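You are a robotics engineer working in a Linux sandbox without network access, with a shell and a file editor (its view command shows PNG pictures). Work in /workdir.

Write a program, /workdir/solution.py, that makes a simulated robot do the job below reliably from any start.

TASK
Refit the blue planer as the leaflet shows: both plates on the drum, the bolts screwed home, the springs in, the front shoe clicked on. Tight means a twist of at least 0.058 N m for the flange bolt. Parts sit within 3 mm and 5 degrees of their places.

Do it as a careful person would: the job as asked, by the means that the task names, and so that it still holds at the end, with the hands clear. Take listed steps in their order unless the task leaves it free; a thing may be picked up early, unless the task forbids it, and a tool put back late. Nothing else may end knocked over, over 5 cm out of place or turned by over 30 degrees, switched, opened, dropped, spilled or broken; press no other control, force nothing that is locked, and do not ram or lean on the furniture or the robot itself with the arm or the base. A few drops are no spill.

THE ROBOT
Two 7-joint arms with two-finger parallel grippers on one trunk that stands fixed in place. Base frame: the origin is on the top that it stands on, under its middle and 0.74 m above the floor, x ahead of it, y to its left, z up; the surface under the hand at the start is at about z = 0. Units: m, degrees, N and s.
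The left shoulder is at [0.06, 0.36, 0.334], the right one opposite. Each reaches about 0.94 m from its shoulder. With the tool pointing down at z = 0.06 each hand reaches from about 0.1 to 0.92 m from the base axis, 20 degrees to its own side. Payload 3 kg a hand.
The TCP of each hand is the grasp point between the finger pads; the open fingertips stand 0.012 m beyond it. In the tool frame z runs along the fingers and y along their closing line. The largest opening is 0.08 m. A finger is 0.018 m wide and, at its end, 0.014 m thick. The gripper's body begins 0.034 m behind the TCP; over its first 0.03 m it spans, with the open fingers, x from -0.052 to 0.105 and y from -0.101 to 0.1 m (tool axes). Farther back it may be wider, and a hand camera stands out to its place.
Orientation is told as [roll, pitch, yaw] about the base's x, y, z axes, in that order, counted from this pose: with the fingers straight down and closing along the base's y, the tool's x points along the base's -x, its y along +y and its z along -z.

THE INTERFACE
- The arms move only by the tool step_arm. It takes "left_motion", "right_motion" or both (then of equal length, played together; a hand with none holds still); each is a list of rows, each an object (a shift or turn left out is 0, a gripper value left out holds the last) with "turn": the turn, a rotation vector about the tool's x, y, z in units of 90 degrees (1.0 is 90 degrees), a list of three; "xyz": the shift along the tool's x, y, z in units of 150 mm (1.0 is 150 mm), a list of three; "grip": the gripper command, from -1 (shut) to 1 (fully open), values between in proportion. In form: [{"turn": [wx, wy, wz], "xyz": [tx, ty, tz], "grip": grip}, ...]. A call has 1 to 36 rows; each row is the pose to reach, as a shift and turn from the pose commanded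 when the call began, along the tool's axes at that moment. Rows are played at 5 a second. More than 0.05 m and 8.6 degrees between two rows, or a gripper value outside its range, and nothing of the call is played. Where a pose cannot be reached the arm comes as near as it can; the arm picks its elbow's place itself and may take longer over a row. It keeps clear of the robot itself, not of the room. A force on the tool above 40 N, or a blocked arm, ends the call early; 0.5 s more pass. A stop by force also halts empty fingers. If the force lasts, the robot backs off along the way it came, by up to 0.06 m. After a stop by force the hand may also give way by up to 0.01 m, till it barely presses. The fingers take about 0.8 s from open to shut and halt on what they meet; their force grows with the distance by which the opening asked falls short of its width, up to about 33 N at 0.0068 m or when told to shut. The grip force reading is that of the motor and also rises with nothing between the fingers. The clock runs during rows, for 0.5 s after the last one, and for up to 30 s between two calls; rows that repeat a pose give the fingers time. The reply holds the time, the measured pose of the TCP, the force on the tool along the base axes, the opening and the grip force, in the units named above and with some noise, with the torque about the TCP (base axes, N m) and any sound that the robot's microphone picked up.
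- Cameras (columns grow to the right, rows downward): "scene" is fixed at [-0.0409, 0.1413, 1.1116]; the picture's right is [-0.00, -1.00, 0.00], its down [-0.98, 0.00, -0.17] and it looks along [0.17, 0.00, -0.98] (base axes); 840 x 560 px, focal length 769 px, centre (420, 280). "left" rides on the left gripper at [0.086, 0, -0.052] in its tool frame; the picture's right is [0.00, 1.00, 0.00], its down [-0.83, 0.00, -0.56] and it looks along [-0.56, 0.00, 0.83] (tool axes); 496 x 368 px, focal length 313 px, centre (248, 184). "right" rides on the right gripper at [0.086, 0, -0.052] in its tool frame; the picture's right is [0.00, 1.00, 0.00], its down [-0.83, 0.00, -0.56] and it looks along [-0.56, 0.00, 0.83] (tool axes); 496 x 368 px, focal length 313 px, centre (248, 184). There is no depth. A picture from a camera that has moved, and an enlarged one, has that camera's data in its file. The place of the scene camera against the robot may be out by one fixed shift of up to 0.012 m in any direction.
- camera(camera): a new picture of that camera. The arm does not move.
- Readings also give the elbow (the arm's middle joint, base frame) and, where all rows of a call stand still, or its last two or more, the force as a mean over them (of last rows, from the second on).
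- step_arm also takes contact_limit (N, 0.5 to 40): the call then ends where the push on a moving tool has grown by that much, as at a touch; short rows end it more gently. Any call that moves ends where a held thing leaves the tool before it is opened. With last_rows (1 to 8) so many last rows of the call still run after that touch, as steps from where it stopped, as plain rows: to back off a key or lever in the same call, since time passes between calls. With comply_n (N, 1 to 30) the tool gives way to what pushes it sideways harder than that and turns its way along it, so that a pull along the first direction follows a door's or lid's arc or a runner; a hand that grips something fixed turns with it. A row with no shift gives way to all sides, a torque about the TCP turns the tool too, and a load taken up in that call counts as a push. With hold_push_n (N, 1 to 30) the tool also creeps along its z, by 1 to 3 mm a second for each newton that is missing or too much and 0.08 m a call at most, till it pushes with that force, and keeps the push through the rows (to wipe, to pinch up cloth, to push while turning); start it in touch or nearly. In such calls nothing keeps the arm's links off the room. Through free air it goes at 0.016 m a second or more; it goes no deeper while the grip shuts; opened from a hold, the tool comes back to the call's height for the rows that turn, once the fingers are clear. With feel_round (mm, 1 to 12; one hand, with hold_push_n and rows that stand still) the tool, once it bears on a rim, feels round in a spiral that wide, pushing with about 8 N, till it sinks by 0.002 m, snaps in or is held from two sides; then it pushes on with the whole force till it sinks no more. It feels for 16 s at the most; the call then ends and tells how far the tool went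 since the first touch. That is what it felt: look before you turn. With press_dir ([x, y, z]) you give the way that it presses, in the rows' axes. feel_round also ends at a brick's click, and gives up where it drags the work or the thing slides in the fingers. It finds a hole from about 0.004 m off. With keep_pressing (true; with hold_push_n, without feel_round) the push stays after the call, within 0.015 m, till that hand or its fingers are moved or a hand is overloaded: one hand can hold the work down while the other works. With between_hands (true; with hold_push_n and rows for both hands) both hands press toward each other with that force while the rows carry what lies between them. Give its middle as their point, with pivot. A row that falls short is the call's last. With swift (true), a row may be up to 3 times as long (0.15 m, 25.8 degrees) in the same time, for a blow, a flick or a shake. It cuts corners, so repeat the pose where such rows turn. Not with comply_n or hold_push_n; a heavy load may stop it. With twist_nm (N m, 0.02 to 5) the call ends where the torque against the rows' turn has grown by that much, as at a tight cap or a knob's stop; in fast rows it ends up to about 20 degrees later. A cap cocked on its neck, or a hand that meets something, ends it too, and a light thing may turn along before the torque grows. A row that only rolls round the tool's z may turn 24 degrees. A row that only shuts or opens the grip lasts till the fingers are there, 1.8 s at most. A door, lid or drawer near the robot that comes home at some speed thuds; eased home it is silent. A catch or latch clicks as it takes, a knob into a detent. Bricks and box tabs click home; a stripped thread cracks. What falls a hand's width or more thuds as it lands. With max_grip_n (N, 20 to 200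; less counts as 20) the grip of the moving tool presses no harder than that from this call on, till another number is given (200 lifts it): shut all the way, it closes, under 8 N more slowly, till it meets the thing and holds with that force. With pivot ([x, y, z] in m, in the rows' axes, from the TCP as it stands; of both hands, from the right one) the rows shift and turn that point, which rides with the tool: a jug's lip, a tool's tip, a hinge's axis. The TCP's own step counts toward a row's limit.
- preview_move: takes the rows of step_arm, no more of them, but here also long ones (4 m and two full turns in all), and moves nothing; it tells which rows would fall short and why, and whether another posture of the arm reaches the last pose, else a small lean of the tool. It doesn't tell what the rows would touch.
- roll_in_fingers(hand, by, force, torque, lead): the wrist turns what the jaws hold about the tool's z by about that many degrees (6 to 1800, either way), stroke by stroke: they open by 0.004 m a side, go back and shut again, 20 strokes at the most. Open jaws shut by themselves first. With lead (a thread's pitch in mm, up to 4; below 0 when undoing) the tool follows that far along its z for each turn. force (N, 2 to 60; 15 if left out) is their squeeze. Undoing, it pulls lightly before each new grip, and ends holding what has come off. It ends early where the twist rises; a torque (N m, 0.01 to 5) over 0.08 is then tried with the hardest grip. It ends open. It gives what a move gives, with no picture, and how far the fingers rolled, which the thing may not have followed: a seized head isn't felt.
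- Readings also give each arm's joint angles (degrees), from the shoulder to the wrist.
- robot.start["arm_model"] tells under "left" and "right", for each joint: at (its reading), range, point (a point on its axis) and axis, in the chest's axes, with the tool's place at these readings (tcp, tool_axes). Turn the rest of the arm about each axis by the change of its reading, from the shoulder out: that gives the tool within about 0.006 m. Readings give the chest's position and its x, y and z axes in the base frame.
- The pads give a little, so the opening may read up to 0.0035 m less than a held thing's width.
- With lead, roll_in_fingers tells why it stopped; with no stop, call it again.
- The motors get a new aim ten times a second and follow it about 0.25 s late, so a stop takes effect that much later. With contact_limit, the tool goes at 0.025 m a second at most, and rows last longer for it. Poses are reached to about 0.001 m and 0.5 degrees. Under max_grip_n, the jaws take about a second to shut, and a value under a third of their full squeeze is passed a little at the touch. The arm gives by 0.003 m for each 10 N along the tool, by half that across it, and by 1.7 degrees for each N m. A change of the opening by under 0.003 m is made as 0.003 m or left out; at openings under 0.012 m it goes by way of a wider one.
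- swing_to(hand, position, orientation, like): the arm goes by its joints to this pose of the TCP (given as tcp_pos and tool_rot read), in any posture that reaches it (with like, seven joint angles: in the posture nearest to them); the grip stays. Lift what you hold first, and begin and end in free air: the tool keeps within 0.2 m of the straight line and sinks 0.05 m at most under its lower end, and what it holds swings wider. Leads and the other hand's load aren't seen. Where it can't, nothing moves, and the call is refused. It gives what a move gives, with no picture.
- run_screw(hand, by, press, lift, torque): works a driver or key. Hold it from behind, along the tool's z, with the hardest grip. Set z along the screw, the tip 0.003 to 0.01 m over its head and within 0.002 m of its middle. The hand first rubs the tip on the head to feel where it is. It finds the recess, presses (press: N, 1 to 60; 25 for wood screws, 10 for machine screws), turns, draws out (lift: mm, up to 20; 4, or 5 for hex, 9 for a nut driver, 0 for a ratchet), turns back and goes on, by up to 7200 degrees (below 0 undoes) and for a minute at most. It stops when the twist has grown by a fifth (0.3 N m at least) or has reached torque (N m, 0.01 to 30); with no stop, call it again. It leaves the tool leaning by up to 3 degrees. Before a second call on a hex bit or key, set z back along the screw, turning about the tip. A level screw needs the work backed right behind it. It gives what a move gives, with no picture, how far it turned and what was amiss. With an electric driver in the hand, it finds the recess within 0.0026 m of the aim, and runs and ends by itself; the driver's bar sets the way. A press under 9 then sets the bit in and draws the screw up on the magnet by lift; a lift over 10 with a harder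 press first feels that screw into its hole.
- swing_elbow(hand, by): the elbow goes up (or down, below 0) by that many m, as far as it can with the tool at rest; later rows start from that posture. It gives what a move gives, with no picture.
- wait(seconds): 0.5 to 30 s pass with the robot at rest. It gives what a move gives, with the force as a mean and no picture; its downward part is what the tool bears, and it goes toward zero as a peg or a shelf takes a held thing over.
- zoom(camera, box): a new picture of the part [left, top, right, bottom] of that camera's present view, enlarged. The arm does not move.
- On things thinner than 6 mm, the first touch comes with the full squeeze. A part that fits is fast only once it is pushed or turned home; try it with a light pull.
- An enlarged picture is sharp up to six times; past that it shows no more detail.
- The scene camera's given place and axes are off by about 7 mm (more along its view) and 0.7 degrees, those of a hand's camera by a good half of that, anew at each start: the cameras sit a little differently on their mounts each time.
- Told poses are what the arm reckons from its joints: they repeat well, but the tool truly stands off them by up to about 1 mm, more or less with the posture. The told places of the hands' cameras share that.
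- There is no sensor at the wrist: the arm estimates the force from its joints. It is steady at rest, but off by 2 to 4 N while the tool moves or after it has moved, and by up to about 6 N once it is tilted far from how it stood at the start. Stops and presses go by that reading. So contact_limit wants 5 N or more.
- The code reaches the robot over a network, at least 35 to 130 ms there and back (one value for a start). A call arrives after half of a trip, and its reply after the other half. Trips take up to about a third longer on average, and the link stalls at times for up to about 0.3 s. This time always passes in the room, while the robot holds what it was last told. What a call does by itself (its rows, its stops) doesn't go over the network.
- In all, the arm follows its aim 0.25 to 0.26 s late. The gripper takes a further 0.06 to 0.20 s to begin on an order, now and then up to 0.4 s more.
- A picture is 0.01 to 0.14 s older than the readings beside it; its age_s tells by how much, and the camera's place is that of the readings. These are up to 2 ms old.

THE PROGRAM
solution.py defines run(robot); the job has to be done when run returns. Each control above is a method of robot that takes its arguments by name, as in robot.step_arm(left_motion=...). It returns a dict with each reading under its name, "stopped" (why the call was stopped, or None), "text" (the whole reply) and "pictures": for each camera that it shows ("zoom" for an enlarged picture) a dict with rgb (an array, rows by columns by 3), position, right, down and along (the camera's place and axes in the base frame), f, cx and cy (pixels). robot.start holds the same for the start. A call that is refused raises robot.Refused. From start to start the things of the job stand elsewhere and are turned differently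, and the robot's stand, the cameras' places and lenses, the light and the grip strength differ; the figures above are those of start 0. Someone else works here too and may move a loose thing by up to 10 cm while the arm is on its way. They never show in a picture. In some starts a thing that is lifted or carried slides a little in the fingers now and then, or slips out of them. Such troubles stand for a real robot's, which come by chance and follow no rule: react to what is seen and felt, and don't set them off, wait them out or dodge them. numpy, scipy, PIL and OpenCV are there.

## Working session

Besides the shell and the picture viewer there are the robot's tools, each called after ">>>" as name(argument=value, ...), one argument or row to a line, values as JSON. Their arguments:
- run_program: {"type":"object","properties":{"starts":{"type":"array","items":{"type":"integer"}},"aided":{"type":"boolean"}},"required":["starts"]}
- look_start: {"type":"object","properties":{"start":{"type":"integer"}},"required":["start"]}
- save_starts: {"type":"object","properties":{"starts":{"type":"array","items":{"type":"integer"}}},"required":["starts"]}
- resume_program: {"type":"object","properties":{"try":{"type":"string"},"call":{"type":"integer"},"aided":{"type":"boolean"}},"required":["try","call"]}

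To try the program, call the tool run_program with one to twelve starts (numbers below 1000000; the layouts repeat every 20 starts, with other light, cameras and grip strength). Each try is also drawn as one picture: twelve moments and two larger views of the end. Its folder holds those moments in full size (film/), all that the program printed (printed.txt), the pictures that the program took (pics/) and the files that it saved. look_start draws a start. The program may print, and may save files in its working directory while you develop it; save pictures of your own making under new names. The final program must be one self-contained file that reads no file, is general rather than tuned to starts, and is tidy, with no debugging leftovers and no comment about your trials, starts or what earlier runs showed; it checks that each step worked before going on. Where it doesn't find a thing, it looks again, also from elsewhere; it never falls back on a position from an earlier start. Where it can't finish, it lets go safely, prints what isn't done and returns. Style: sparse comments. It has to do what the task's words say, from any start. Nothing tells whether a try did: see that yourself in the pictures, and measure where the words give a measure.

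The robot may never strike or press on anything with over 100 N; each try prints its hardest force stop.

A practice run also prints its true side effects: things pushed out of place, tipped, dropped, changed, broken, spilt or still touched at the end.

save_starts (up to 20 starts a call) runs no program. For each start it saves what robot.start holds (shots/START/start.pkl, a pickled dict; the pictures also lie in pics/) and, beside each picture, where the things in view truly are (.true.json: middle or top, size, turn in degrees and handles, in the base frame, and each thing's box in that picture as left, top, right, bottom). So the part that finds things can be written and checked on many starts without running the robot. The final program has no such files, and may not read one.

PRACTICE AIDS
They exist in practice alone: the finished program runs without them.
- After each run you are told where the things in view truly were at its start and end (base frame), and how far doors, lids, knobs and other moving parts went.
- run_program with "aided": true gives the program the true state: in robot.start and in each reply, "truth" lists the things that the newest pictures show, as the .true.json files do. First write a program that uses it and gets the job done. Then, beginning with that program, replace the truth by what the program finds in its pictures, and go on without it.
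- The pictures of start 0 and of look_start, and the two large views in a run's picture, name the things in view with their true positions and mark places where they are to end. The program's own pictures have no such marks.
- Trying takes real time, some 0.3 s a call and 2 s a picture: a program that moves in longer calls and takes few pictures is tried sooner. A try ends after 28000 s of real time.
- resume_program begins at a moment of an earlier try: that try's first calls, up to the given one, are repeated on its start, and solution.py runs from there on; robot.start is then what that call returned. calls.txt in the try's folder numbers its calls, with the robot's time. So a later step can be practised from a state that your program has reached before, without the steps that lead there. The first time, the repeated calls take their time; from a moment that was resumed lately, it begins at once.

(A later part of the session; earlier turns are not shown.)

```bash
cd /workdir; cat src/03_vision* src/04_kin* src/05_hand*
```

```text
# ---------------------------------------------------------------- model fitting

class View:
    """A hand camera's picture, with the camera's told pose and the opening at that moment."""

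    def __init__(self, picture, hand, told, opening):
        self.rgb, self.hand, self.told, self.opening = picture['rgb'], hand, told, opening
        self.f = float(picture['f'])
        self.centre = np.array([picture['cx'], picture['cy']], float) - 0.5
        self.size = np.array(self.rgb.shape[1::-1])
        self.tone = np.log(self.rgb.astype(np.float32) + 20)

    @property
    def tool(self):
        return self.told @ inv(self.hand.told_mount)

    @property
    def camera(self):
        return self.tool @ self.hand.mount

    def project(self, points):
        return self.centre + self.f * points[..., :2] / points[..., 2:].clip(1)

    def pixels(self, points):
        return self.project(carry(inv(self.camera), points))

    def inside(self, uv, margin=3):
        return ((uv > margin) & (uv < self.size - 1 - margin)).all(-1)

    def on_level(self, uv, z):
        ray = self.camera[:3, :3] @ np.r_[(uv - self.centre) / self.f, 1]
        return self.camera[:3, 3] + ray * (z - self.camera[2, 3]) / ray[2]

    @lru_cache(12)
    def tensor(self, blur):
        soft = cv2.GaussianBlur(self.tone, (0, 0), blur)
        gx, gy = (cv2.Sobel(soft, cv2.CV_32F, i, 1 - i, scale=blur / 4) for i in (1, 0))
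        return np.dstack([(gx * gx).sum(2), (gx * gy).sum(2), (gy * gy).sum(2)])

    @lru_cache(20)
    def field(self, blur):
        """Edge directions as doubled angles, of length near 1 on a clear edge."""
        J = self.tensor(blur)
        F = (J[..., 0] - J[..., 2]) + 2j * J[..., 1]
        F = F / (np.abs(F) + 0.08 ** 2)
        F[[0, -1]] = F[:, [0, -1]] = 0
        return F.astype(np.complex64)

    @lru_cache(6)
    def ridges(self, blur):
        return Ridges(self, blur)

    def suited(self, shape, point):
        """The view in which this shape shows best when it is at that point."""
        if not shape.wire:
            return self
        blur = round(0.45 * shape.wire * self.f / carry(inv(self.camera), point)[2] * 2) / 2
        return self.ridges(max(blur, 0.8))

    def sample(self, image, uv):
        u, v = np.moveaxis((uv + 0.5).clip(0, self.size - 1).astype(int), -1, 0)
        return image[v, u]

    def agreement(self, shape, T, shifts, blockers, grain, most=120):
        """How well the outline lies on edges, to within grain mm, for each shift of T in the camera's frame."""
        seen, _, normal, depth = self.edges(shape, T, blockers, framed=False)
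        if len(seen) < 6:
            return np.zeros(len(shifts))
        pick = np.linspace(0, len(seen) - 1, min(most, len(seen))).astype(int)
        blur = 0.9 * 1.5 ** max(0, round(math.log(0.5 * grain * self.f / np.median(depth) / 0.9, 1.5)))
        uv = self.project((carry(T, shape.points[seen[pick]]) + shifts[:, None]).astype(np.float32))
        wanted = (normal[pick, 0] - 1j * normal[pick, 1]) ** 2
        return (self.sample(self.field(blur), uv) @ wanted).real / len(pick)

    def slide(self, shape, T, blockers, reach):
        """The shift across the line of sight, of up to reach mm, that best lays the outline on edges."""
        steps = np.linspace(-reach, reach, 25)
        shifts = box(steps, steps, (0,))
        return shifts[self.agreement(shape, T, shifts, blockers, reach / 12, 240).argmax()]

    def fingers(self, grow=0.6):
        T = inv(self.hand.mount)
        return [(FINGERS[s], T @ at(y=s * self.opening / 2), grow) for s in (-1, 1)]

    def strength(self, uv, normal, offsets, blur):
        """How strongly the picture changes across, and not along, each edge at these offsets."""
        grid = (uv[:, None] + offsets[None, :, None] * normal[:, None]).astype(np.float32)
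        J = cv2.remap(self.tensor(blur), grid[..., 0], grid[..., 1], cv2.INTER_LINEAR)
        c, s = normal[:, :1], normal[:, 1:]
        across = c * c * J[..., 0] + 2 * c * s * J[..., 1] + s * s * J[..., 2]
        return np.sqrt((across - 2.5 * (J[..., 0] + J[..., 2] - across)).clip(0))

    def edges(self, shape, T, blockers, framed=True):
        seen = shape.outline(T, blockers)
        points = carry(T, shape.points[seen])
        uv = self.project(points)
        along = self.project(points + 0.1 * shape.tangents[seen] @ T[:3, :3].T) - uv
        keep = (self.inside(uv) | (not framed)) & (points[:, 2] > 20)
        keep &= np.linalg.norm(along, axis=1) > 0.025 * self.f / points[:, 2].clip(1)
        return seen[keep], uv[keep], unit(along[keep])[:, ::-1] * [1, -1], points[keep, 2]

    def match(self, shape, T, blockers, within):
        """For each visible model point the likeliest edge within so many mm."""
        seen, uv, normal, depth = self.edges(shape, T, blockers)
        if len(seen) < 6:
            return None
        reach = max(2.0, within * self.f / np.median(depth))
        step = max(0.5, reach / 24)
        offsets = np.arange(-math.ceil(reach / step) - 1, math.ceil(reach / step) + 2) * step
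        g = self.strength(uv, normal, offsets, 0.9 if reach < 12 else 1.6)
        mid = g[:, 1:-1]
        worth = mid ** 2 / (mid ** 2 + 0.08 ** 2) * (mid >= g[:, :-2]) * (mid > g[:, 2:])
        best = (worth * np.exp(-1.2 * (offsets[1:-1] / reach) ** 2)).argmax(1)
        row = np.arange(len(best))
        a, b, c = g[row, best], g[row, best + 1], g[row, best + 2]
        shift = offsets[best + 1] + step * (0.5 * (a - c) / np.minimum(a - 2 * b + c, -1e-9)).clip(-1, 1)
        return shape.points[seen], uv + shift[:, None] * normal, normal, worth[row, best], reach

    def support(self, shape, T, blockers=(), slack=1.2, strict=False):
        """The share of the visible outline that lies on an edge; if strict, in the direction where it is least."""
        seen, uv, normal, _ = self.edges(shape, T, blockers)
        if len(seen) < 6:
            return 0.0
        g = self.strength(uv, normal, np.linspace(-slack, slack, 5), 0.9).max(1)
        on = g ** 2 / (g ** 2 + 0.08 ** 2)
        share = np.linalg.eigvals(np.linalg.pinv(normal) @ (normal * on[:, None])).real.min() if strict else on.mean()
        return float(share * min(1, len(seen) / (0.4 * len(shape.outline(T)))))


class Ridges(View):
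    """The same picture, with thin bright lines in the place of edges."""

    def __init__(self, view, blur):
        vars(self).update(vars(view))
        soft = cv2.GaussianBlur(view.tone.mean(2), (0, 0), blur)
        xx, xy, yy = (-cv2.Sobel(soft, cv2.CV_32F, i, 2 - i, scale=blur ** 2 / 4) for i in (2, 1, 0))
        spread = np.hypot(xx - yy, 2 * xy) + 1e-9
        power = (xx + yy + spread).clip(0) ** 2 / spread / 12
        self.lines = np.dstack([spread + xx - yy, 2 * xy, spread - xx + yy]) * power[..., None]

    @lru_cache(8)
    def tensor(self, blur):
        return cv2.GaussianBlur(self.lines, (0, 0), blur)


def refine(terms, sigma, stages, x=None):
    """Fit parameters to edges. A term is (view, shape, parameters -> pose in the camera, blockers)."""
    sigma = np.asarray(sigma, float)
    x = np.zeros(len(sigma)) if x is None else np.array(x, float)
    for within in stages:
        found = [(view, place, view.match(shape, place(x), blockers, within))
                 for view, shape, place, blockers in terms]
        found = [f for f in found if f[2] is not None]

        def misses(x):
            return [((view.project(carry(place(x), m[0])) - m[1]) * m[2]).sum(1) for view, place, m in found]

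        for _ in range(3 if found else 0):
            now = misses(x)
            weight = np.concatenate([m[3] / (1 + (r / max(0.6, m[4] / 5)) ** 2) / max(1.0, m[4] / 4) ** 2
                                     * min(1.0, 120 / len(r)) for r, (_, _, m) in zip(now, found)])
            now = np.concatenate(now)
            J = np.array([np.concatenate(misses(x + d)) - now for d in np.eye(len(x)) * 1e-3]).T * 1e3
            x -= np.linalg.solve(J.T @ (J * weight[:, None]) + np.diag(sigma ** -2.0),
                                 J.T @ (weight * now) + x / sigma ** 2)
    return x


def blockers_in(view, others):
    return view.fingers() + [(shape, inv(view.camera) @ T, grow) for shape, T, grow in others]


def fit(shape, T, views, sigma, stages, others=(), slide=0.0, strict=False):
    """The pose near T whose edges agree best with the views, and how well they do; the first view counts most."""
    terms, x, middle = [], np.zeros(4 + 2 * len(views)), carry(T, shape.corners.mean(0))
    for k, view in enumerate(views):
        view, seen = view.suited(shape, middle), inv(view.camera) @ T
        blockers = blockers_in(view, others)
        shift = view.slide(shape, seen, blockers, slide) if slide else np.zeros(3)
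        if k:
            x[4 + 2 * k:6 + 2 * k] = shift[:2] - view.camera[:3, :2].T @ T[:3, :3] @ x[:3]
        else:
            x[:3] = seen[:3, :3].T @ shift

        def place(x, k=k, seen=seen):
            return at(*x[4 + 2 * k:6 + 2 * k] if k else ()) @ seen @ twist(x)
        terms.append((view, shape, place, blockers))
    x = refine(terms, list(sigma) + [0.15] * (2 * len(views) - 2), stages, x)
    return T @ twist(x), float(np.mean([v.support(shape, place(x), b, strict=strict) for v, _, place, b in terms]))


def polish(kind, T, views, others):
    """A part's pose from a guess that is good to about its grain, and the fit as a share of a passable one."""
    g = kind.grain
    T, _ = fit(kind.shape, T, views, [g, g, g, 2, 2, 3], (0.7 * g, 0.4 * g, 0.25 * g), others, g)
    T, worth = fit(kind.shape, T, views, [g, g, g, 2, 2, 3], (0.25 * g, 0.15 * g), others, 0.7 * g, kind is not SPRING)
    return T, worth / kind.least


def best_of(kind, views, poses, shifts, others):
    """The best pose of a part among these poses, each tried at these shifts."""
    suited, found = [view.suited(kind.shape, poses[0][:3, 3]) for view in views], []
    for T in poses:
        worth = sum(v.agreement(kind.shape, inv(v.camera) @ T, shifts @ v.camera[:3, :3], v.fingers(), kind.grain, 90)
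                    for v in suited)
        worth[carry(T, kind.shape.corners)[:, 2].min() + shifts[:, 2] < BENCH - 1 - kind.grain] = -1
        found.append((worth.max(), at(*shifts[worth.argmax()]) @ T))
    found.sort(key=lambda f: -f[0])
    return max((polish(kind, T, views, others) for _, T in found[:6]), key=lambda f: f[1])


def tumbled(kind, T, views, others):
    """The best pose of a part near T, whichever way it has come to lie."""
    middle = at(*carry(T, kind.middle))
    if kind.round:
        turns = [rz(yaw) @ ry(tilt) @ rz(spin) for tilt in range(0, 181 if kind is BOLT else 91, 15)
                 for yaw in np.linspace(0, 360, max(1, round(24 * math.sin(math.radians(tilt)))), endpoint=False)
                 for spin in ((0, 20, 40) if kind is BOLT else (0, 120, 240))]
    else:
        turns = [inv(middle) @ T @ at(*kind.middle) @ rz(yaw) @ ry(a) @ rx(b)
                 for yaw, a, b in product(range(0, kind.symmetry, 180), span(49, 7), span(48, 12))]
    steps = span(3.1, 1) * kind.grain
    return best_of(kind, views, [middle @ R @ at(*-kind.middle) for R in turns], box(steps, steps, 5 / 3 * steps), others)


def between_fingers(kind, view, held):
    """The pose of a held part. One picture hardly tells depth, so a slide is taken to be along the fingers."""
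    view, shape, g = view.suited(kind.shape, carry(view.tool @ held, kind.middle)), kind.shape, kind.grain
    camera, pad, fingers = inv(view.hand.mount), at(z=8), view.fingers()
    shifts, found = box(span(g, g / 2), (0,), span(3.7, g / 3) + 2.3), []
    price = np.array([0.05, 0, 0.012, 0, 0.008 if kind is SPRING else 0.004, 0])

    def settle(T):
        def place(x):
            return camera @ pad @ twist(x[:5].tolist() + [0]) @ inv(pad) @ T @ rz(x[5])
        x = refine([(view, shape, place, fingers)], [0.15, 0.1, 1, 0.5, 1.5, 3 if kind.round else 0.5],
                   g * np.array([0.7, 0.4, 0.25, 0.15]))
        T = view.hand.mount @ place(x)
        slide = np.r_[carry(T @ inv(held), pad[:3, 3]) - pad[:3, 3], 0, angle(T[:3, 2], held[:3, 2]), 0]
        return view.support(shape, place(x), fingers, 0.8) - price @ abs(slide), T

    for turn, spin in product(span(36, 4), {BOLT: range(-20, 31, 10), SPRING: range(0, 360, 60)}.get(kind, (0,))):
        T = pad @ ry(turn) @ inv(pad) @ held @ rz(spin)
        worth = view.agreement(shape, camera @ T, shifts @ camera[:3, :3].T, fingers, g / 2)
        worth -= abs(shifts) @ price[:3] + abs(turn) * price[4]
        found.append((worth.max(), at(*shifts[worth.argmax()]) @ T))
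    found.sort(key=lambda f: -f[0])
    return max(map(settle, [held] + [T for _, T in found[:4]]), key=lambda f: f[0])[1]


def cover(view, points, grow):
    """A mask of the points' hull, grown by so many mm."""
    mask = np.zeros(view.rgb.shape[:2], np.uint8)
    hull = cv2.convexHull(view.pixels(points).clip(-9000, 9000).astype(np.int32))
    cv2.fillConvexPoly(mask, hull, 1)
    cv2.polylines(mask, [hull], True, 1, 1 + round(2 * grow * view.f / (view.camera[2, 3] - points[:, 2].mean())))
    return mask > 0


def beside_planer(view, margin):
    return ~np.any([cover(view, box(b[:2], b[2:4], (-100, b[4])), margin) for b in FIXTURES if b[4] > -100], axis=0)


def unlike_wood(view):
    """Where a picture of the bench is greyer or yellower than its wood."""
    free = beside_planer(view, 4)
    soft = np.log(cv2.GaussianBlur(view.rgb.astype(np.float32), (0, 0), 1.2) + 3)
    warmth = soft[..., 0] - soft[..., 2]
    warmth -= np.median(warmth[free]) if free.any() else 0
    level = cv2.medianBlur((100 + 1000 * warmth.clip(-0.06, 0.08)).astype(np.uint8), 51) / 1000 - 0.1
    return free & ((warmth < level - 0.1) | (warmth > 0.32))


def patches(view, mask):
    """Middle, length and outline of each patch that is large enough for a part, the largest first."""
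    found = []
    for outline in cv2.findContours(mask.astype(np.uint8), cv2.RETR_EXTERNAL, cv2.CHAIN_APPROX_SIMPLE)[0]:
        outline = cv2.convexHull(outline)[:, 0]
        points = np.array([view.on_level(uv, -135)[:2] for uv in outline], np.float32)
        middle, sides, _ = cv2.minAreaRect(points)
        if max(sides) > 10.5 and min(sides) > 6:
            found.append((np.r_[middle, -135], max(sides), outline))
    return sorted(found, key=lambda f: -f[1])


# ---------------------------------------------------------------- arm model

class Linkage:
    """Kinematics of one arm, and balls that enclose its links; base is the base frame's pose."""

    def __init__(self, start, side):
        model = start['arm_model'][side]
        chest = pose(start['chest axes'], start['chest position'])
        self.side, self.base = 1 if side == 'left' else -1, np.eye(4)
        self.zero, self.range = np.array(model['at'], float), np.array(model['range'], float)
        self.points = carry(chest, np.array(model['point']) * 1000)
        self.axes = unit(np.array(model['axis']) @ chest[:3, :3].T)
        self.tool = chest @ pose(model['tool_axes'], model['tcp'])

    def frames(self, q):
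        T, points, axes = self.base, np.empty((7, 3)), np.empty((7, 3))
        for i, (point, axis, turn) in enumerate(zip(self.points, self.axes, q - self.zero)):
            points[i], axes[i] = T[:3, :3] @ point + T[:3, 3], T[:3, :3] @ axis
            step = np.eye(4)
            step[:3, :3] = cv2.Rodrigues(axis * math.radians(turn))[0]
            step[:3, 3] = point - step[:3, :3] @ point
            T = T @ step
        return points, axes, T @ self.tool

    def solve(self, goal, q, rounds=40):
        """Joint angles near q that reach the goal, or None."""
        q = np.array(q, float)
        for _ in range(rounds):
            points, axes, T = self.frames(q)
            error = np.r_[(goal[:3, 3] - T[:3, 3]) / 400, cv2.Rodrigues(goal[:3, :3] @ T[:3, :3].T)[0].ravel()]
            size = np.linalg.norm(error)
            if size < 2e-3:
                return q
            J = np.vstack([np.cross(axes, T[:3, 3] - points).T / 400, axes.T])
            q += np.degrees(J.T @ np.linalg.solve(J @ J.T + 1e-3 * np.eye(6), error * min(1, 0.4 / size)))
            q = q.clip(self.range[:, 0], self.range[:, 1])
        return None

    def postures(self, goal):
        """Postures with the elbow up or swung a little that reach the goal."""
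        wrist = carry(inv(self.base) @ goal, [0, 0, -207]) - self.points[1]
        for swing in (0, 25, -25, 55, -55):
            q = np.array([-self.side * heading(wrist) - swing, 10, swing, 125, 0, 50, 0])
            _, axes, T = self.frames(q)
            roll = untwist(inv(T) @ aligned(goal, 2, T[:3, 2]))[5] * (axes[6] @ T[:3, 2])
            middle = self.range[6].mean()
            q[6] = np.clip((roll - middle + 180) % 360 - 180 + middle, *self.range[6])
            q = self.solve(goal, q)
            if q is not None:
                yield q

    def slack(self, q):
        """The way left to the nearest joint limit; the elbow's bend is the same in every posture and needs less."""
        return (np.minimum(q - self.range[:, 0], self.range[:, 1] - q) + [0, 0, 0, 7, 0, 0, 0]).min()

    def balls(self, q):
        """Rows of x, y, z, radius for the column with the upper arm, the forearm with the wrist, and the hand."""
        p, a, T = self.frames(q)
        foot = self.base @ at(*self.points[1, :2])
        upper, fore, z = unit(p[2] - p[1]), a[4] * -self.side, T[:3, 2]
        column = [(carry(foot, [x, 0, h]), r) for x, h, r in ((0, 20, 78), (-70, 40, 92), (0, 100, 66), (0, 170, 60))]
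        column += [(foot[:3, 3] + 245 * UP - 40 * a[1], 62), (p[1] + 68 * a[1], 64), (p[1] - 68 * a[1], 64),
                   (p[1] + 80 * upper + 40 * a[1], 62), (p[1] + 160 * upper, 60), (p[1] + 230 * upper, 60)]
        arm = [(p[3] + 50 * a[3], 62), (p[3] - 50 * a[3], 62)]
        arm += [(p[4] - t * fore - s * a[5], r) for t, s, r in (
            (320, 0, 62), (260, 0, 60), (200, 10, 58), (145, 55, 48), (95, 78, 44), (45, 84, 46), (0, 82, 52),
            (0, 40, 52), (0, 0, 52))]
        arm += [(p[6] - t * z, 49) for t in (145, 110, 75, 40)]
        arm += [(p[6] - 22 * z + 55 * unit(T[:3, 0] + self.side * T[:3, 1]), 30)]
        hand = [(carry(T, [0, y, -68]), 36) for y in (-72, -36, 0, 36, 72)]
        hand += [(carry(T, [90, 0, z]), 21) for z in (-56, -74)] + [(carry(T, [-32, 0, -62]), 28), (T[:3, 3], 25)]
        return [np.array([np.r_[c, r] for c, r in rows]) for rows in (column, arm, hand)]


# ---------------------------------------------------------------- one arm and its camera

class Hand:
    """Poses are in the base frame at first, and in the planer's frame once that is found."""

    def __init__(self, robot, side):
        self.robot, self.side = robot, side
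        self.linkage = Linkage(robot.start, side)
        picture = robot.start['pictures'][side]
        self.f, self.frame = picture['f'], np.array(picture['rgb'].shape[1::-1], float)
        self.mount, self.told_mount, self.offsets, self.calibrated = MOUNT, MOUNT, [], False
        self.bias, self.heard_snap = np.zeros(3), False
        self.read(robot.start)
        self.aim = self.tool

    def rebase(self, planer):
        self.linkage.base, self.tool, self.aim = (inv(planer) @ T for T in (self.linkage.base, self.tool, self.aim))

    def read(self, reply):
        side, told = self.side, np.eye(4)
        told[:3, :3] = Rotation.from_euler('xyz', reply[side + '_tool_rot'], degrees=True).as_matrix()
        told[:3, 3] = np.array(reply[side + '_tcp_pos']) * 1000
        self.tool = at(*-self.bias) @ self.linkage.base @ told @ DOWN
        self.q = np.array(reply[side + '_joint angles'], float)
        self.opening, self.stopped = reply[side + '_opening'] * 1000, reply['stopped']
        self.heard_snap |= 'snap' in reply['text'].partition('heard:')[2].partition('\n')[0]

    def rows(self, path, opening=None):
        grip = {} if opening is None else {'grip': float(np.clip(opening / 40 - 1, -1, 1))}
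        steps = [untwist(inv(self.aim) @ T) for T in path]
        return {self.side + '_motion': [{'xyz': (v[:3] / 150).tolist(), 'turn': (v[3:] / 90).tolist(), **grip}
                                        for v in steps]}

    def play(self, path, opening=None, **options):
        """Run through the poses; True unless the call was stopped."""
        for i in range(0, len(path), 36):
            part = path[i:i + 36]
            self.read(self.robot.step_arm(**self.rows(part, opening), **options))
            self.aim = self.tool if self.stopped or 'hold_push_n' in options else part[-1]
            if self.stopped:
                return False
        return True

    def reaches(self, vias):
        return self.side + ' hand would fall short' not in self.robot.preview_move(**self.rows(vias))

    def has_posture(self, goal):
        reply = self.robot.preview_move(**self.rows([goal]))
        return self.side + ' hand would fall short' not in reply or 'another posture' in reply['text']

    def move(self, *vias, speed=150, opening=None):
        """Straight through free air, made good once if the arm ends off the goal."""
        goal = vias[-1]
        for _ in range(2):
            if not self.play(polyline(self.aim, vias, speed / 5, 7.5) + [goal], opening):
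                raise Trouble(f'the {self.side} arm was stopped: {self.stopped}')
            length, turn = gap(self.tool, goal)
            if length < 1.5 and turn < 0.8:
                return
            self.aim, vias = self.tool, [goal]
        if length > 4 or turn > 2:
            raise Trouble(f'the {self.side} arm fell short')

    def feel(self, goal, limit=6, speed=12):
        """Slowly toward the goal; True on a touch. The force is only estimated, so it must be felt twice."""
        return not any(self.play(polyline(self.aim, [goal], speed / 5, 3) + [goal], contact_limit=limit)
                       for _ in range(2))

    def feel_round(self, reach):
        """Press down lightly and feel round for a hole."""
        self.play([self.aim] * 2, hold_push_n=5, feel_round=reach, press_dir=(-self.aim[2, :3]).tolist())

    def wipe(self, shift):
        """Move across while pressing down lightly."""
        self.play(polyline(self.aim, [at(*shift) @ self.aim], 2, 3), hold_push_n=6, press_dir=(-self.aim[2, :3]).tolist())

    def grip(self, opening):
        self.play([self.aim] * 2, opening)

    def roll(self, by, torque):
        """One stroke on a screw's head; True if the torque was reached."""
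        self.read(self.robot.roll_in_fingers(hand=self.side, by=by, force=15, torque=torque, lead=1))
        self.aim = self.tool
        return 'torque asked' in (self.stopped or '')

    def swing(self, q):
        goal = self.linkage.frames(q)[2]
        told = inv(self.linkage.base) @ goal @ DOWN
        turn = Rotation.from_matrix(told[:3, :3]).as_euler('xyz', degrees=True)
        self.read(self.robot.swing_to(hand=self.side, position=(told[:3, 3] / 1000).tolist(),
                                      orientation=turn.tolist(), like=q.tolist()))
        self.aim = self.tool
        if self.stopped:
            raise Trouble(f'the {self.side} arm was stopped: {self.stopped}')

    def swings(self, *postures):
        with suppress(self.robot.Refused):
            for q in postures:
                self.swing(q)
            return True
        return False

    def look(self, points=None, margin=0.0):
        """A picture, enlarged to the given points and a margin round them."""
        if points is None:
            picture = self.robot.camera(camera=self.side)['pictures'][self.side]
        else:
            seen = carry(inv(self.tool @ self.mount), np.atleast_2d(points))
            depth = seen[:, 2:].clip(30)
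            uv = self.frame / 2 + self.f * seen[:, :2] / depth
            low, high = (uv - margin * self.f / depth).min(0), (uv + margin * self.f / depth).max(0)
            half = self.frame / 2 * np.clip(((high - low) / self.frame).max(), 1 / 6, 1)
            middle = np.clip((low + high) / 2, half, self.frame - half)
            window = np.r_[middle - half, middle + half].round().astype(int).tolist()
            picture = self.robot.zoom(camera=self.side, box=window)['pictures']['zoom']
        told = self.linkage.base @ pose([picture[k] for k in ('right', 'down', 'along')], picture['position'])
        if not self.calibrated:
            self.offsets.append((inv(self.tool @ MOUNT) @ told)[2, 3])
            self.told_mount = MOUNT @ at(z=np.mean(self.offsets))
        view = View(picture, self, told, self.opening)
        if self.calibrated:
            # A picture's pose is steadier than the tool's reading.
            self.bias += 0.5 * (self.tool - view.tool)[:3, 3]
            self.aim = self.tool = view.tool
        return view


def facing(target, distance, yaw, pitch=34.25):
    """The tool's pose whose camera looks at the target; the default pitch looks straight down."""
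    turn = rz(yaw) @ ry(pitch) @ DOWN @ MOUNT
    turn[:3, 3] = target - distance * turn[:3, 2]
    return turn @ inv(MOUNT)
```

```bash
cd /workdir; cat src/06* src/07* src/08*
```

```text
# ---------------------------------------------------------------- finding the planer, setting the cameras right

def pad_terms(views, mount):
    return [(view, PADS[s], lambda x, s=s, view=view: inv(mount(x)) @ at(y=s * view.opening / 2), [])
            for view in views for s in (-1, 1)]


def mount_from_fingers(view):
    """The camera's place on the hand, from one whole picture of the open fingers."""
    steps = np.arange(-14, 14.1, 0.7)
    shifts = box(steps, steps, steps[::2])
    worth = sum(view.agreement(pad, place(None), shifts, [], 1.0) for _, pad, place, _ in pad_terms([view], lambda _: MOUNT))
    mount = MOUNT @ at(*-shifts[worth.argmax()])
    return mount @ at(*refine(pad_terms([view], lambda x: mount @ at(*x)), [2, 2, 2], (1.0, 0.6)))


def find_planer(view):
    """The planer's pose in a picture from above, and how well it fits."""
    middle = view.on_level(view.centre, -BENCH)
    steps = np.arange(-330, 331, 7.0)
    spots = box(middle[0] + steps, middle[1] + steps, (-BENCH,))
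    spots = spots[view.inside(view.pixels(spots))]
    C, found = inv(view.camera), []
    for yaw in range(0, 360, 5):
        worth = view.agreement(PLANER, C @ at(*middle) @ rz(yaw), (spots - middle) @ C[:3, :3].T, [], 7, 80)
        found.append((worth.max(), at(*spots[worth.argmax()]) @ rz(yaw)))
    found.sort(key=lambda f: -f[0])
    return max((fit(PLANER, T, [view], [5, 5, 5, 1e-3, 1e-3, 3], (7, 5, 3, 2)) for _, T in found[:6]), key=lambda f: f[1])


def calibrate(hand, planer, finger_views, planer_views):
    """Set the hand's camera mount; give the planer's pose as this arm reckons it, and the worst fit."""
    start, terms, seen = hand.mount, [], []
    for k, view in enumerate(planer_views):
        T = inv(view.camera) @ planer
        T = view.camera @ at(*view.slide(PLANER, T, view.fingers(), 9)) @ T
        seen.append(inv(view.camera) @ fit(PLANER, T, [view], [3, 3, 6, 1, 1, 1], (2.5, 1.5, 0.8))[0])

        def place(x, k=k, view=view):
            return inv(view.tool @ twist(x[12 + 6 * k:18 + 6 * k]) @ start @ twist(x[:6])) @ planer @ twist(x[6:12])
        terms.append((view, PLANER, place, view.fingers()))
    sigma = np.array([1.5] * 3 + [0.5] * 3 + [10, 10, 10, 0.1, 0.1, 3] + ([0.25] * 3 + [0.08] * 3) * len(seen))
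    pads = pad_terms(finger_views, lambda x: start @ twist(x[:6]))
    x = least_squares(lambda x: np.concatenate([2 * untwist(inv(t[2](x)) @ T) for t, T in zip(terms, seen)] + [
        x / sigma, 3 * (start @ twist(x[:6]) @ inv(start))[:3, 3]]), np.zeros(len(sigma))).x
    x = refine(terms + pads, sigma, (1.2, 0.8, 0.5, 0.5), x)
    hand.mount = start @ twist(x[:6])
    fingers = sorted(view.support(pad, place(x)) for view, pad, place, _ in pads)[-2:]
    return planer @ twist(x[6:12]), min(fingers + [view.support(PLANER, place(x), b) for view, _, place, b in terms])


# ---------------------------------------------------------------- moving about

# Left to the leaflets, the wall and the work at the next place.
KEEP_OUT = np.array([(100, 500, 30, 700, -50), (145, 500, 30, 700, 115), (145, 500, -900, -250, 115),
                     (320, 900, -900, 700, 500), (-190, 145, -900, -322, -85)])
BLOCKS = np.vstack([FIXTURES, KEEP_OUT])
# The mast between the arms and its foot, in the base frame.
MAST = np.array([(-0.16 * z, 0, z, 20) for z in range(110, 900, 30)], float)
MAST_FOOT = np.array([(-130, 73, -27, 27, 106), (-54, 54, -54, 54, 55)], float)
BODY = skin([np.vstack([box((-17, 17), (-98, 98), (-34,)), box((-19, 19), (-101, 101), (-45,)),
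                        box((-21, 21), (-100, 100), (-112,))]),
             box((-52, -20), (-17, 17), (-81, -43)), box((71, 107), (-14, 14), (-84, -46)),
             np.vstack([box((80,), (-5, 5), (-80, -68)), box((20,), (-5, 5), (-106, -94))])], 7)
TIPS = {side: skin(finger_solids(side), 2.5) for side in (-1, 1)}
HIGH, SWING_HEIGHT = 75, 200
PARKING = np.array([(0, -20, 0, 125, 0, 75, 0), (-70, -20, 0, 125, 0, 75, 0), (-155, 0, 0, 125, 0, 55, 0)], float)
WAYS = sorted(product(range(-150, 181, 30), (34.25, 17, 0, 50, -15)),
              key=lambda way: abs(way[1] - 34.25) + 0.15 * abs(way[0]) + 0.3 * abs(way[1]))


def outside(points, blocks):
    """By how much each point lies beside and above each block."""
    x, y, z = points.T[:3, :, None]
    return np.array([np.maximum(blocks[:, 0] - x, x - blocks[:, 1]), np.maximum(blocks[:, 2] - y, y - blocks[:, 3]),
                     z - blocks[:, 4]])


def apart(a, b):
    return (np.linalg.norm(a[:, None, :3] - b[:, :3], axis=2) - a[:, 3:] - b[:, 3]).min()


def over(balls, blocks):
    return (np.linalg.norm(outside(balls, blocks).clip(0), axis=0) - balls[:, 3:]).min()


def has_room(tool, opening, need, things=()):
    """Whether the hand stays this clear; its body counts as 4 mm larger, a height under its fingers threefold."""
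    fingers = np.vstack([TIPS[s] + [0, s * opening / 2, 0] for s in (-1, 1)])
    for stride, (points, extra, weight) in product((13, 1), ((BODY, 4, 1), (fingers, 0, 3))):
        points = carry(tool, points[::stride])
        low, high = points.min(0) - 14, points.max(0) + 14
        near = BLOCKS[(BLOCKS[:, [0, 2]] < high[:2]).all(1) & (BLOCKS[:, [1, 3, 4]] > low).all(1)]
        if (outside(points, near) * [[[1]], [[1]], [[weight]]]).max(0).min(initial=99) < need + extra:
            return False
        for thing in things if stride == 1 else ():
            close = points[np.linalg.norm(points - thing.pose[:3, 3], axis=1) < thing.kind.radius + 14]
            if thing.kind.shape.distance(carry(inv(thing.pose), close)).min(initial=99) < need + extra:
                return False
    return True


class Cell:
    """Both arms, of which one works while the other stands turned away."""

    def __init__(self, robot):
        self.robot, self.things = robot, []
        self.hands = {side: Hand(robot, side) for side in ('left', 'right')}
        self.hand, self.parked = self.hands['right'], set()

    def fits(self, q, slack=5):
        linkage = self.hand.linkage
        if q is None or linkage.slack(q) < slack:
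            return False
        column, arm, hand = linkage.balls(q)
        other = next(h for h in self.hands.values() if h is not self.hand)
        others = np.vstack(other.linkage.balls(other.q))
        others[:, :3] = carry(linkage.base @ inv(other.linkage.base), others[:, :3])
        moving = np.vstack([arm, hand])
        local = np.c_[carry(inv(linkage.base), moving[:, :3]), moving[:, 3]]
        return (over(arm, BLOCKS) > 5 and over(local, MAST_FOOT) > 5
                and apart(local, MAST) > -4 and apart(moving, others) > 24 and apart(moving[7:], column) > 30)

    def follow(self, q, start, vias):
        """The posture in which a straight move through the vias would end, or None."""
        for T in polyline(start, vias, 60, 20):
            q = self.hand.linkage.solve(T, q)
            if not self.fits(q):
                return None
        return q

    def postures(self, goal, then=()):
        """Postures high over the goal from which the arm gets down to it and on through further poses."""
        for q in self.hand.linkage.postures(goal):
            if self.fits(q, 10) and self.follow(q, goal, then) is not None:
                q = self.follow(q, goal, [raised(goal, SWING_HEIGHT)])
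                if q is not None:
                    yield q

    def can_reach(self, goal, then=()):
        return next(self.postures(goal, then), None) is not None

    def travel(self, goal, then=(), opening=None, hanging=0.0):
        """Up, across and down to the goal, in a posture that also serves for the poses to follow."""
        hand = self.hand
        for height in (max(HIGH, SOLE + 15 + hanging), SWING_HEIGHT):
            vias = [raised(hand.aim, height), raised(goal, height), goal]
            free = all(has_room(T, 80, 9) for T in polyline(vias[0], vias[1:2], 40, 15))
            if free and self.follow(hand.q, hand.aim, [*vias, *then]) is not None and hand.reaches([*vias, *then]):
                return hand.move(*vias, opening=opening)
        high = raised(goal, SWING_HEIGHT)
        if all(hand.has_posture(T) for T in (goal, high)):
            hand.move(raised(hand.aim, SWING_HEIGHT))
            for q in islice(self.postures(goal, then), 2):
                if (hand.swings(q) or hand.swings(PARKING[0], q)) and hand.reaches([high, goal, *then]):
                    return hand.move(high, goal, opening=opening)
        raise NoWay(f'the {hand.side} arm finds no way there')

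    def use(self, side):
        """Turn the other arm away and bring this one out."""
        for hand in sorted(self.hands.values(), key=lambda h: h.side == side):
            if hand.side != side and hand.side not in self.parked:
                if hand is self.hand:
                    hand.move(raised(hand.aim, SWING_HEIGHT))
                for q in PARKING:
                    hand.swing(q)
                self.parked.add(hand.side)
            elif hand.side == side and side in self.parked:
                for q in PARKING[1::-1]:
                    hand.swing(q)
                self.parked.remove(side)
        self.hand = self.hands[side]

    def view(self, target, margin, distance=180, unlike=(), ways=WAYS):
        """A picture of the target from the first yaw and pitch that is free and differs from earlier views."""
        for extra, (yaw, pitch) in product((0, 100), ways):
            goal = facing(target, distance + extra, yaw, pitch)
            eye = (goal @ MOUNT)[:3, 3]
            if (all(angle(eye - target, v.camera[:3, 3] - target) > 27 for v in unlike)
                    and outside(np.linspace(target, eye, 30)[4:], FIXTURES).max(0).min() > 2
                    and has_room(goal, 80, 9, self.things) and self.can_reach(goal)):
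                with suppress(NoWay):
                    self.travel(goal)
                    return self.hand.look(target, margin)
        raise NoWay('there is no way to look there')

    def bring_out(self, side):
        """Make this arm the working one, with its camera set right against the planer."""
        self.use(side)
        hand = self.hand
        if hand.calibrated:
            return
        hand.grip(80)
        hand.rebase(hand.linkage.base)
        known = [h for h in self.hands.values() if h.calibrated]
        hand.rebase(inv(known[0].linkage.base) if known else self.seek_planer())
        for attempt in range(3):
            self.travel(facing(np.array([-60, 60 * attempt, 0]), 380, 0))
            hand.mount = mount_from_fingers(hand.look())
            fingers = [hand.look(carry(hand.tool @ at(y=40 * s), PADS[s].points), 3) for s in (-1, 1)]
            aside = -80 * hand.linkage.side
            views = [self.view(np.array([0, -15, 0]), 62, 180 + 20 * attempt, ways=ways) for ways in (
                [(0, 34), (aside, 34)], [(0, 0), (aside / 2, 0)], [(aside, 10), (-aside, 10)])]
            planer, worth = calibrate(hand, np.eye(4), fingers, views)
            if worth > 0.4:
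                hand.rebase(planer)
                hand.calibrated = True
                return
        raise NoWay(f'the {side} camera could not be set right')

    def seek_planer(self):
        hand = self.hand
        for x, y in ((300, 30), (380, -120), (380, 180), (520, 30)):
            q = next(hand.linkage.postures(facing(np.array([x, y, 0]), 550, 0)), None)
            if q is not None:
                hand.swing(q)
                view = hand.look()
                hand.mount = mount_from_fingers(view)
                planer, worth = find_planer(view)
                if worth > 0.45:
                    return planer
        raise NoWay('the planer was not found')


# ---------------------------------------------------------------- finding the parts

def floors(point, within=0.0):
    """The heights of all that stands under a point."""
    return FIXTURES[outside(point[None], FIXTURES)[:2, 0].max(0) < within, 4]


def settled(kind, T, views):
    """A part that stands about upright is taken as upright; a spring's turns look alike, so the floor sets its height."""
    thing = Thing(kind, T, views)
    if thing.tilt < (8 if kind is SPRING else 2.5):
        T = aligned(T @ at(*kind.middle), 2, UP) @ at(*-kind.middle)
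        rises = floors(thing.middle) + kind.height - T[2, 3]
        rises = rises[(rises > -4.5) & (rises < 2)] if kind is SPRING else ()
        thing.pose = at(z=min(rises, default=0)) @ T
    return thing


def identify(kinds, views, spot, guess, others, bar=1.0):
    """The part that the views show best, if any. A first guess that leaves doubt is tried in all turns."""
    def best():
        return max(found, key=lambda f: f[2])

    def doubt(kind, T, worth):
        return worth < (1.7 if kind is SPRING else 1.2) or Thing(kind, T).tilt > (8 if kind is SPRING else 3)

    found = []
    for kind in kinds:
        found.append((kind, *best_of(kind, views, *guess(kind), others)))
        if kind is SPRING and not doubt(*found[-1]):
            break
    doubtful = sorted(found, key=lambda f: -f[2])[:2] if doubt(*best()) else []
    for centred, (kind, T, _) in product((0, 1), doubtful):
        found.append((kind, *tumbled(kind, at(*centred * (spot - carry(T, kind.middle))) @ T, views, others)))
        if best()[2] > 1.2:
            break
    kind, T, worth = best()
    return settled(kind, T, views) if worth > bar else None


class Scout(Cell):
    """Keeps a list of the parts seen, and of the places not yet searched."""

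    def __init__(self, robot):
        super().__init__(robot)
        self.unseen, self.lost_at, self.searches = None, None, 0

    def forget(self):
        self.things, self.unseen = [thing for thing in self.things if thing.seated], None

    def note(self, thing):
        if thing and all(np.linalg.norm(thing.middle - t.middle) > 8 for t in self.things):
            self.things.append(thing)
            return True
        return False

    def besides(self, thing):
        return [other for other in self.things if other is not thing.real]

    def others(self, but=None):
        return [(STATION, np.eye(4), -1)] + [(t.kind.shape, t.pose, 0) for t in self.things if t is not but]

    def on_bench(self, points):
        blocks = np.vstack([FIXTURES[FIXTURES[:, 4] > -100], KEEP_OUT])
        feet = [(*hand.linkage.points[1, :2], 135) for hand in self.hands.values()] + [(15, 0, 60)]
        local = carry(inv(self.hand.linkage.base), points)
        return ((outside(points, blocks)[:2].max(0).min(1) > 0)
                & np.all([np.hypot(local[:, 0] - x, local[:, 1] - y) > r for x, y, r in feet], axis=0))

    def pair(self, spot, margin):
        """Two views from well apart; other ones after a search that came to nothing."""
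        views = [self.view(spot, margin)]
        views.append(self.view(spot, margin, unlike=views))
        with suppress(NoWay):
            for _ in range(self.searches % 3):
                views.append(self.view(spot, margin, unlike=views))
        return views[-2:]

    def examine(self, eye, spot, length):
        """The part that a patch of this length, seen from the eye, turns out to be."""
        def guess(kind):
            steps = span(max(4 + 2 * kind.grain, length / 2 - kind.radius / 2 - 20 * (length > 40)), kind.grain)
            shifts = box(steps, steps, span(14, kind.grain))
            return [at(*spot) @ R for R in kind.rests], shifts + shifts[:, 2:] * (ray - UP)

        ray, low = (spot - eye) / (spot - eye)[2], floors(spot, 6)
        spot = spot + ray * (max(low[low < -115].max() + 2, -138) - spot[2])
        kinds = (SPRING, BOLT) if length < 40 else (SETTING, CLAMP, SHOE)
        return identify(kinds, self.pair(spot, min(length, 100) / 2 + 11), spot, guess, self.others())

    def scan(self, spot, follow=True):
        """Look at the bench round a spot and examine every patch that no known part explains."""
        view = self.view(spot, 90, 320)
        uv = view.pixels(self.unseen)
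        self.unseen = self.unseen[~(view.inside(uv, 30) & view.sample(beside_planer(view, 8), uv))]
        mask = unlike_wood(view)
        for _ in range(10):
            for thing in self.things:
                mask &= ~cover(view, thing.corners, 3)
            found = [f for f in patches(view, mask) if f[1] < 150 and self.on_bench(f[0][None])[0]]
            if not found:
                return
            middle, length, outline = found[0]
            known = len(self.things)
            with suppress(NoWay):
                if view.inside(outline, 1).all():
                    self.note(self.examine(view.camera[:3, 3], middle, length))
                elif follow:
                    self.scan(middle, False)
            if len(self.things) == known:
                mask &= cv2.fillConvexPoly(np.ones(mask.shape, np.uint8), outline, 0) > 0

    def scan_planer(self, kind, spot):
        """Look for a part that has fallen on the planer round a spot."""
        def guess(_):
            shifts = box(span(40, kind.grain), span(30, kind.grain), (0, 3, 6) if spot[2] < SOLE else (0,))
            return [at(*spot - UP * carry(R, kind.shape.corners)[:, 2].min()) @ R for R in kind.rests], shifts

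        self.note(identify([kind], self.pair(spot, 25 + kind.radius), spot, guess, self.others(), 1.2))

    def seek(self, kind):
        """The loose parts of a kind, searched for outward from their tray or from where one was lost."""
        if self.unseen is None:
            spots = box(range(-313, 300, 30), range(-325, 500, 30), (-140,))
            self.unseen = np.vstack([spots[self.on_bench(spots)], PLANER_SPOTS])
        start, self.lost_at = kind.tray if self.lost_at is None else self.lost_at, None
        while True:
            loose = [thing for thing in self.things if thing.kind is kind and not thing.seated]
            if loose:
                return loose
            if not len(self.unseen):
                self.searches += 1
                raise NoWay(f'no {kind.name} was found')
            nearest = np.linalg.norm(self.unseen - start, axis=1).argmin()
            spot, self.unseen = self.unseen[nearest], np.delete(self.unseen, nearest, 0)
            with suppress(NoWay):
                self.scan(spot) if spot[2] < -100 else self.scan_planer(kind, spot)

    def look_again(self, thing):
        """Make sure from where the hand is that the part has not moved, and sharpen its pose."""
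        kind = thing.kind
        view = self.hand.look(thing.corners, 6)
        T, worth = polish(kind, thing.pose, [view], self.others(thing))
        if worth < 0.75 or gap(T, thing.pose)[0] > 2.5 + kind.grain:
            raise Trouble(f'the {kind.name} is no longer where it was')
        T, _ = polish(kind, thing.pose, [view, *thing.views], self.others(thing))
        thing.pose = settled(kind, T, ()).pose

    def inspect(self, kind, seat):
        """The part that lies on or near this seat, if there is one."""
        def guess(_):
            steps = span(3 * kind.grain, kind.grain)
            turns = {BOLT: range(0, 60, 10), SPRING: range(0, 360, 60)}.get(kind, (0, 4, -4))
            return [seat @ rz(a) for a in turns], box(steps, steps, span(5, kind.grain) + 3)

        views = self.pair(carry(seat, kind.middle / 2), min(kind.radius, 40) + 6)
        return identify([kind], views, seat[:3, 3], guess, self.others(), 1.2)

    def register(self, hidden):
        """Take out what the arm's reckoning is off by in this posture."""
        view = self.hand.look(box((-42, 42), (-70, 50), (0,)))
        others = [(thing.kind.shape, thing.pose, 0.7) for thing in [*self.things, hidden]]
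        T, worth = fit(PLANER, np.eye(4), [view], [0.3, 0.3, 0.1, 1e-3, 1e-3, 1e-3], (1.2, 0.7, 0.4), others)
        if worth > 0.3 and np.linalg.norm(T[:3, 3]) < 1.5:
            self.hand.rebase(T)
```

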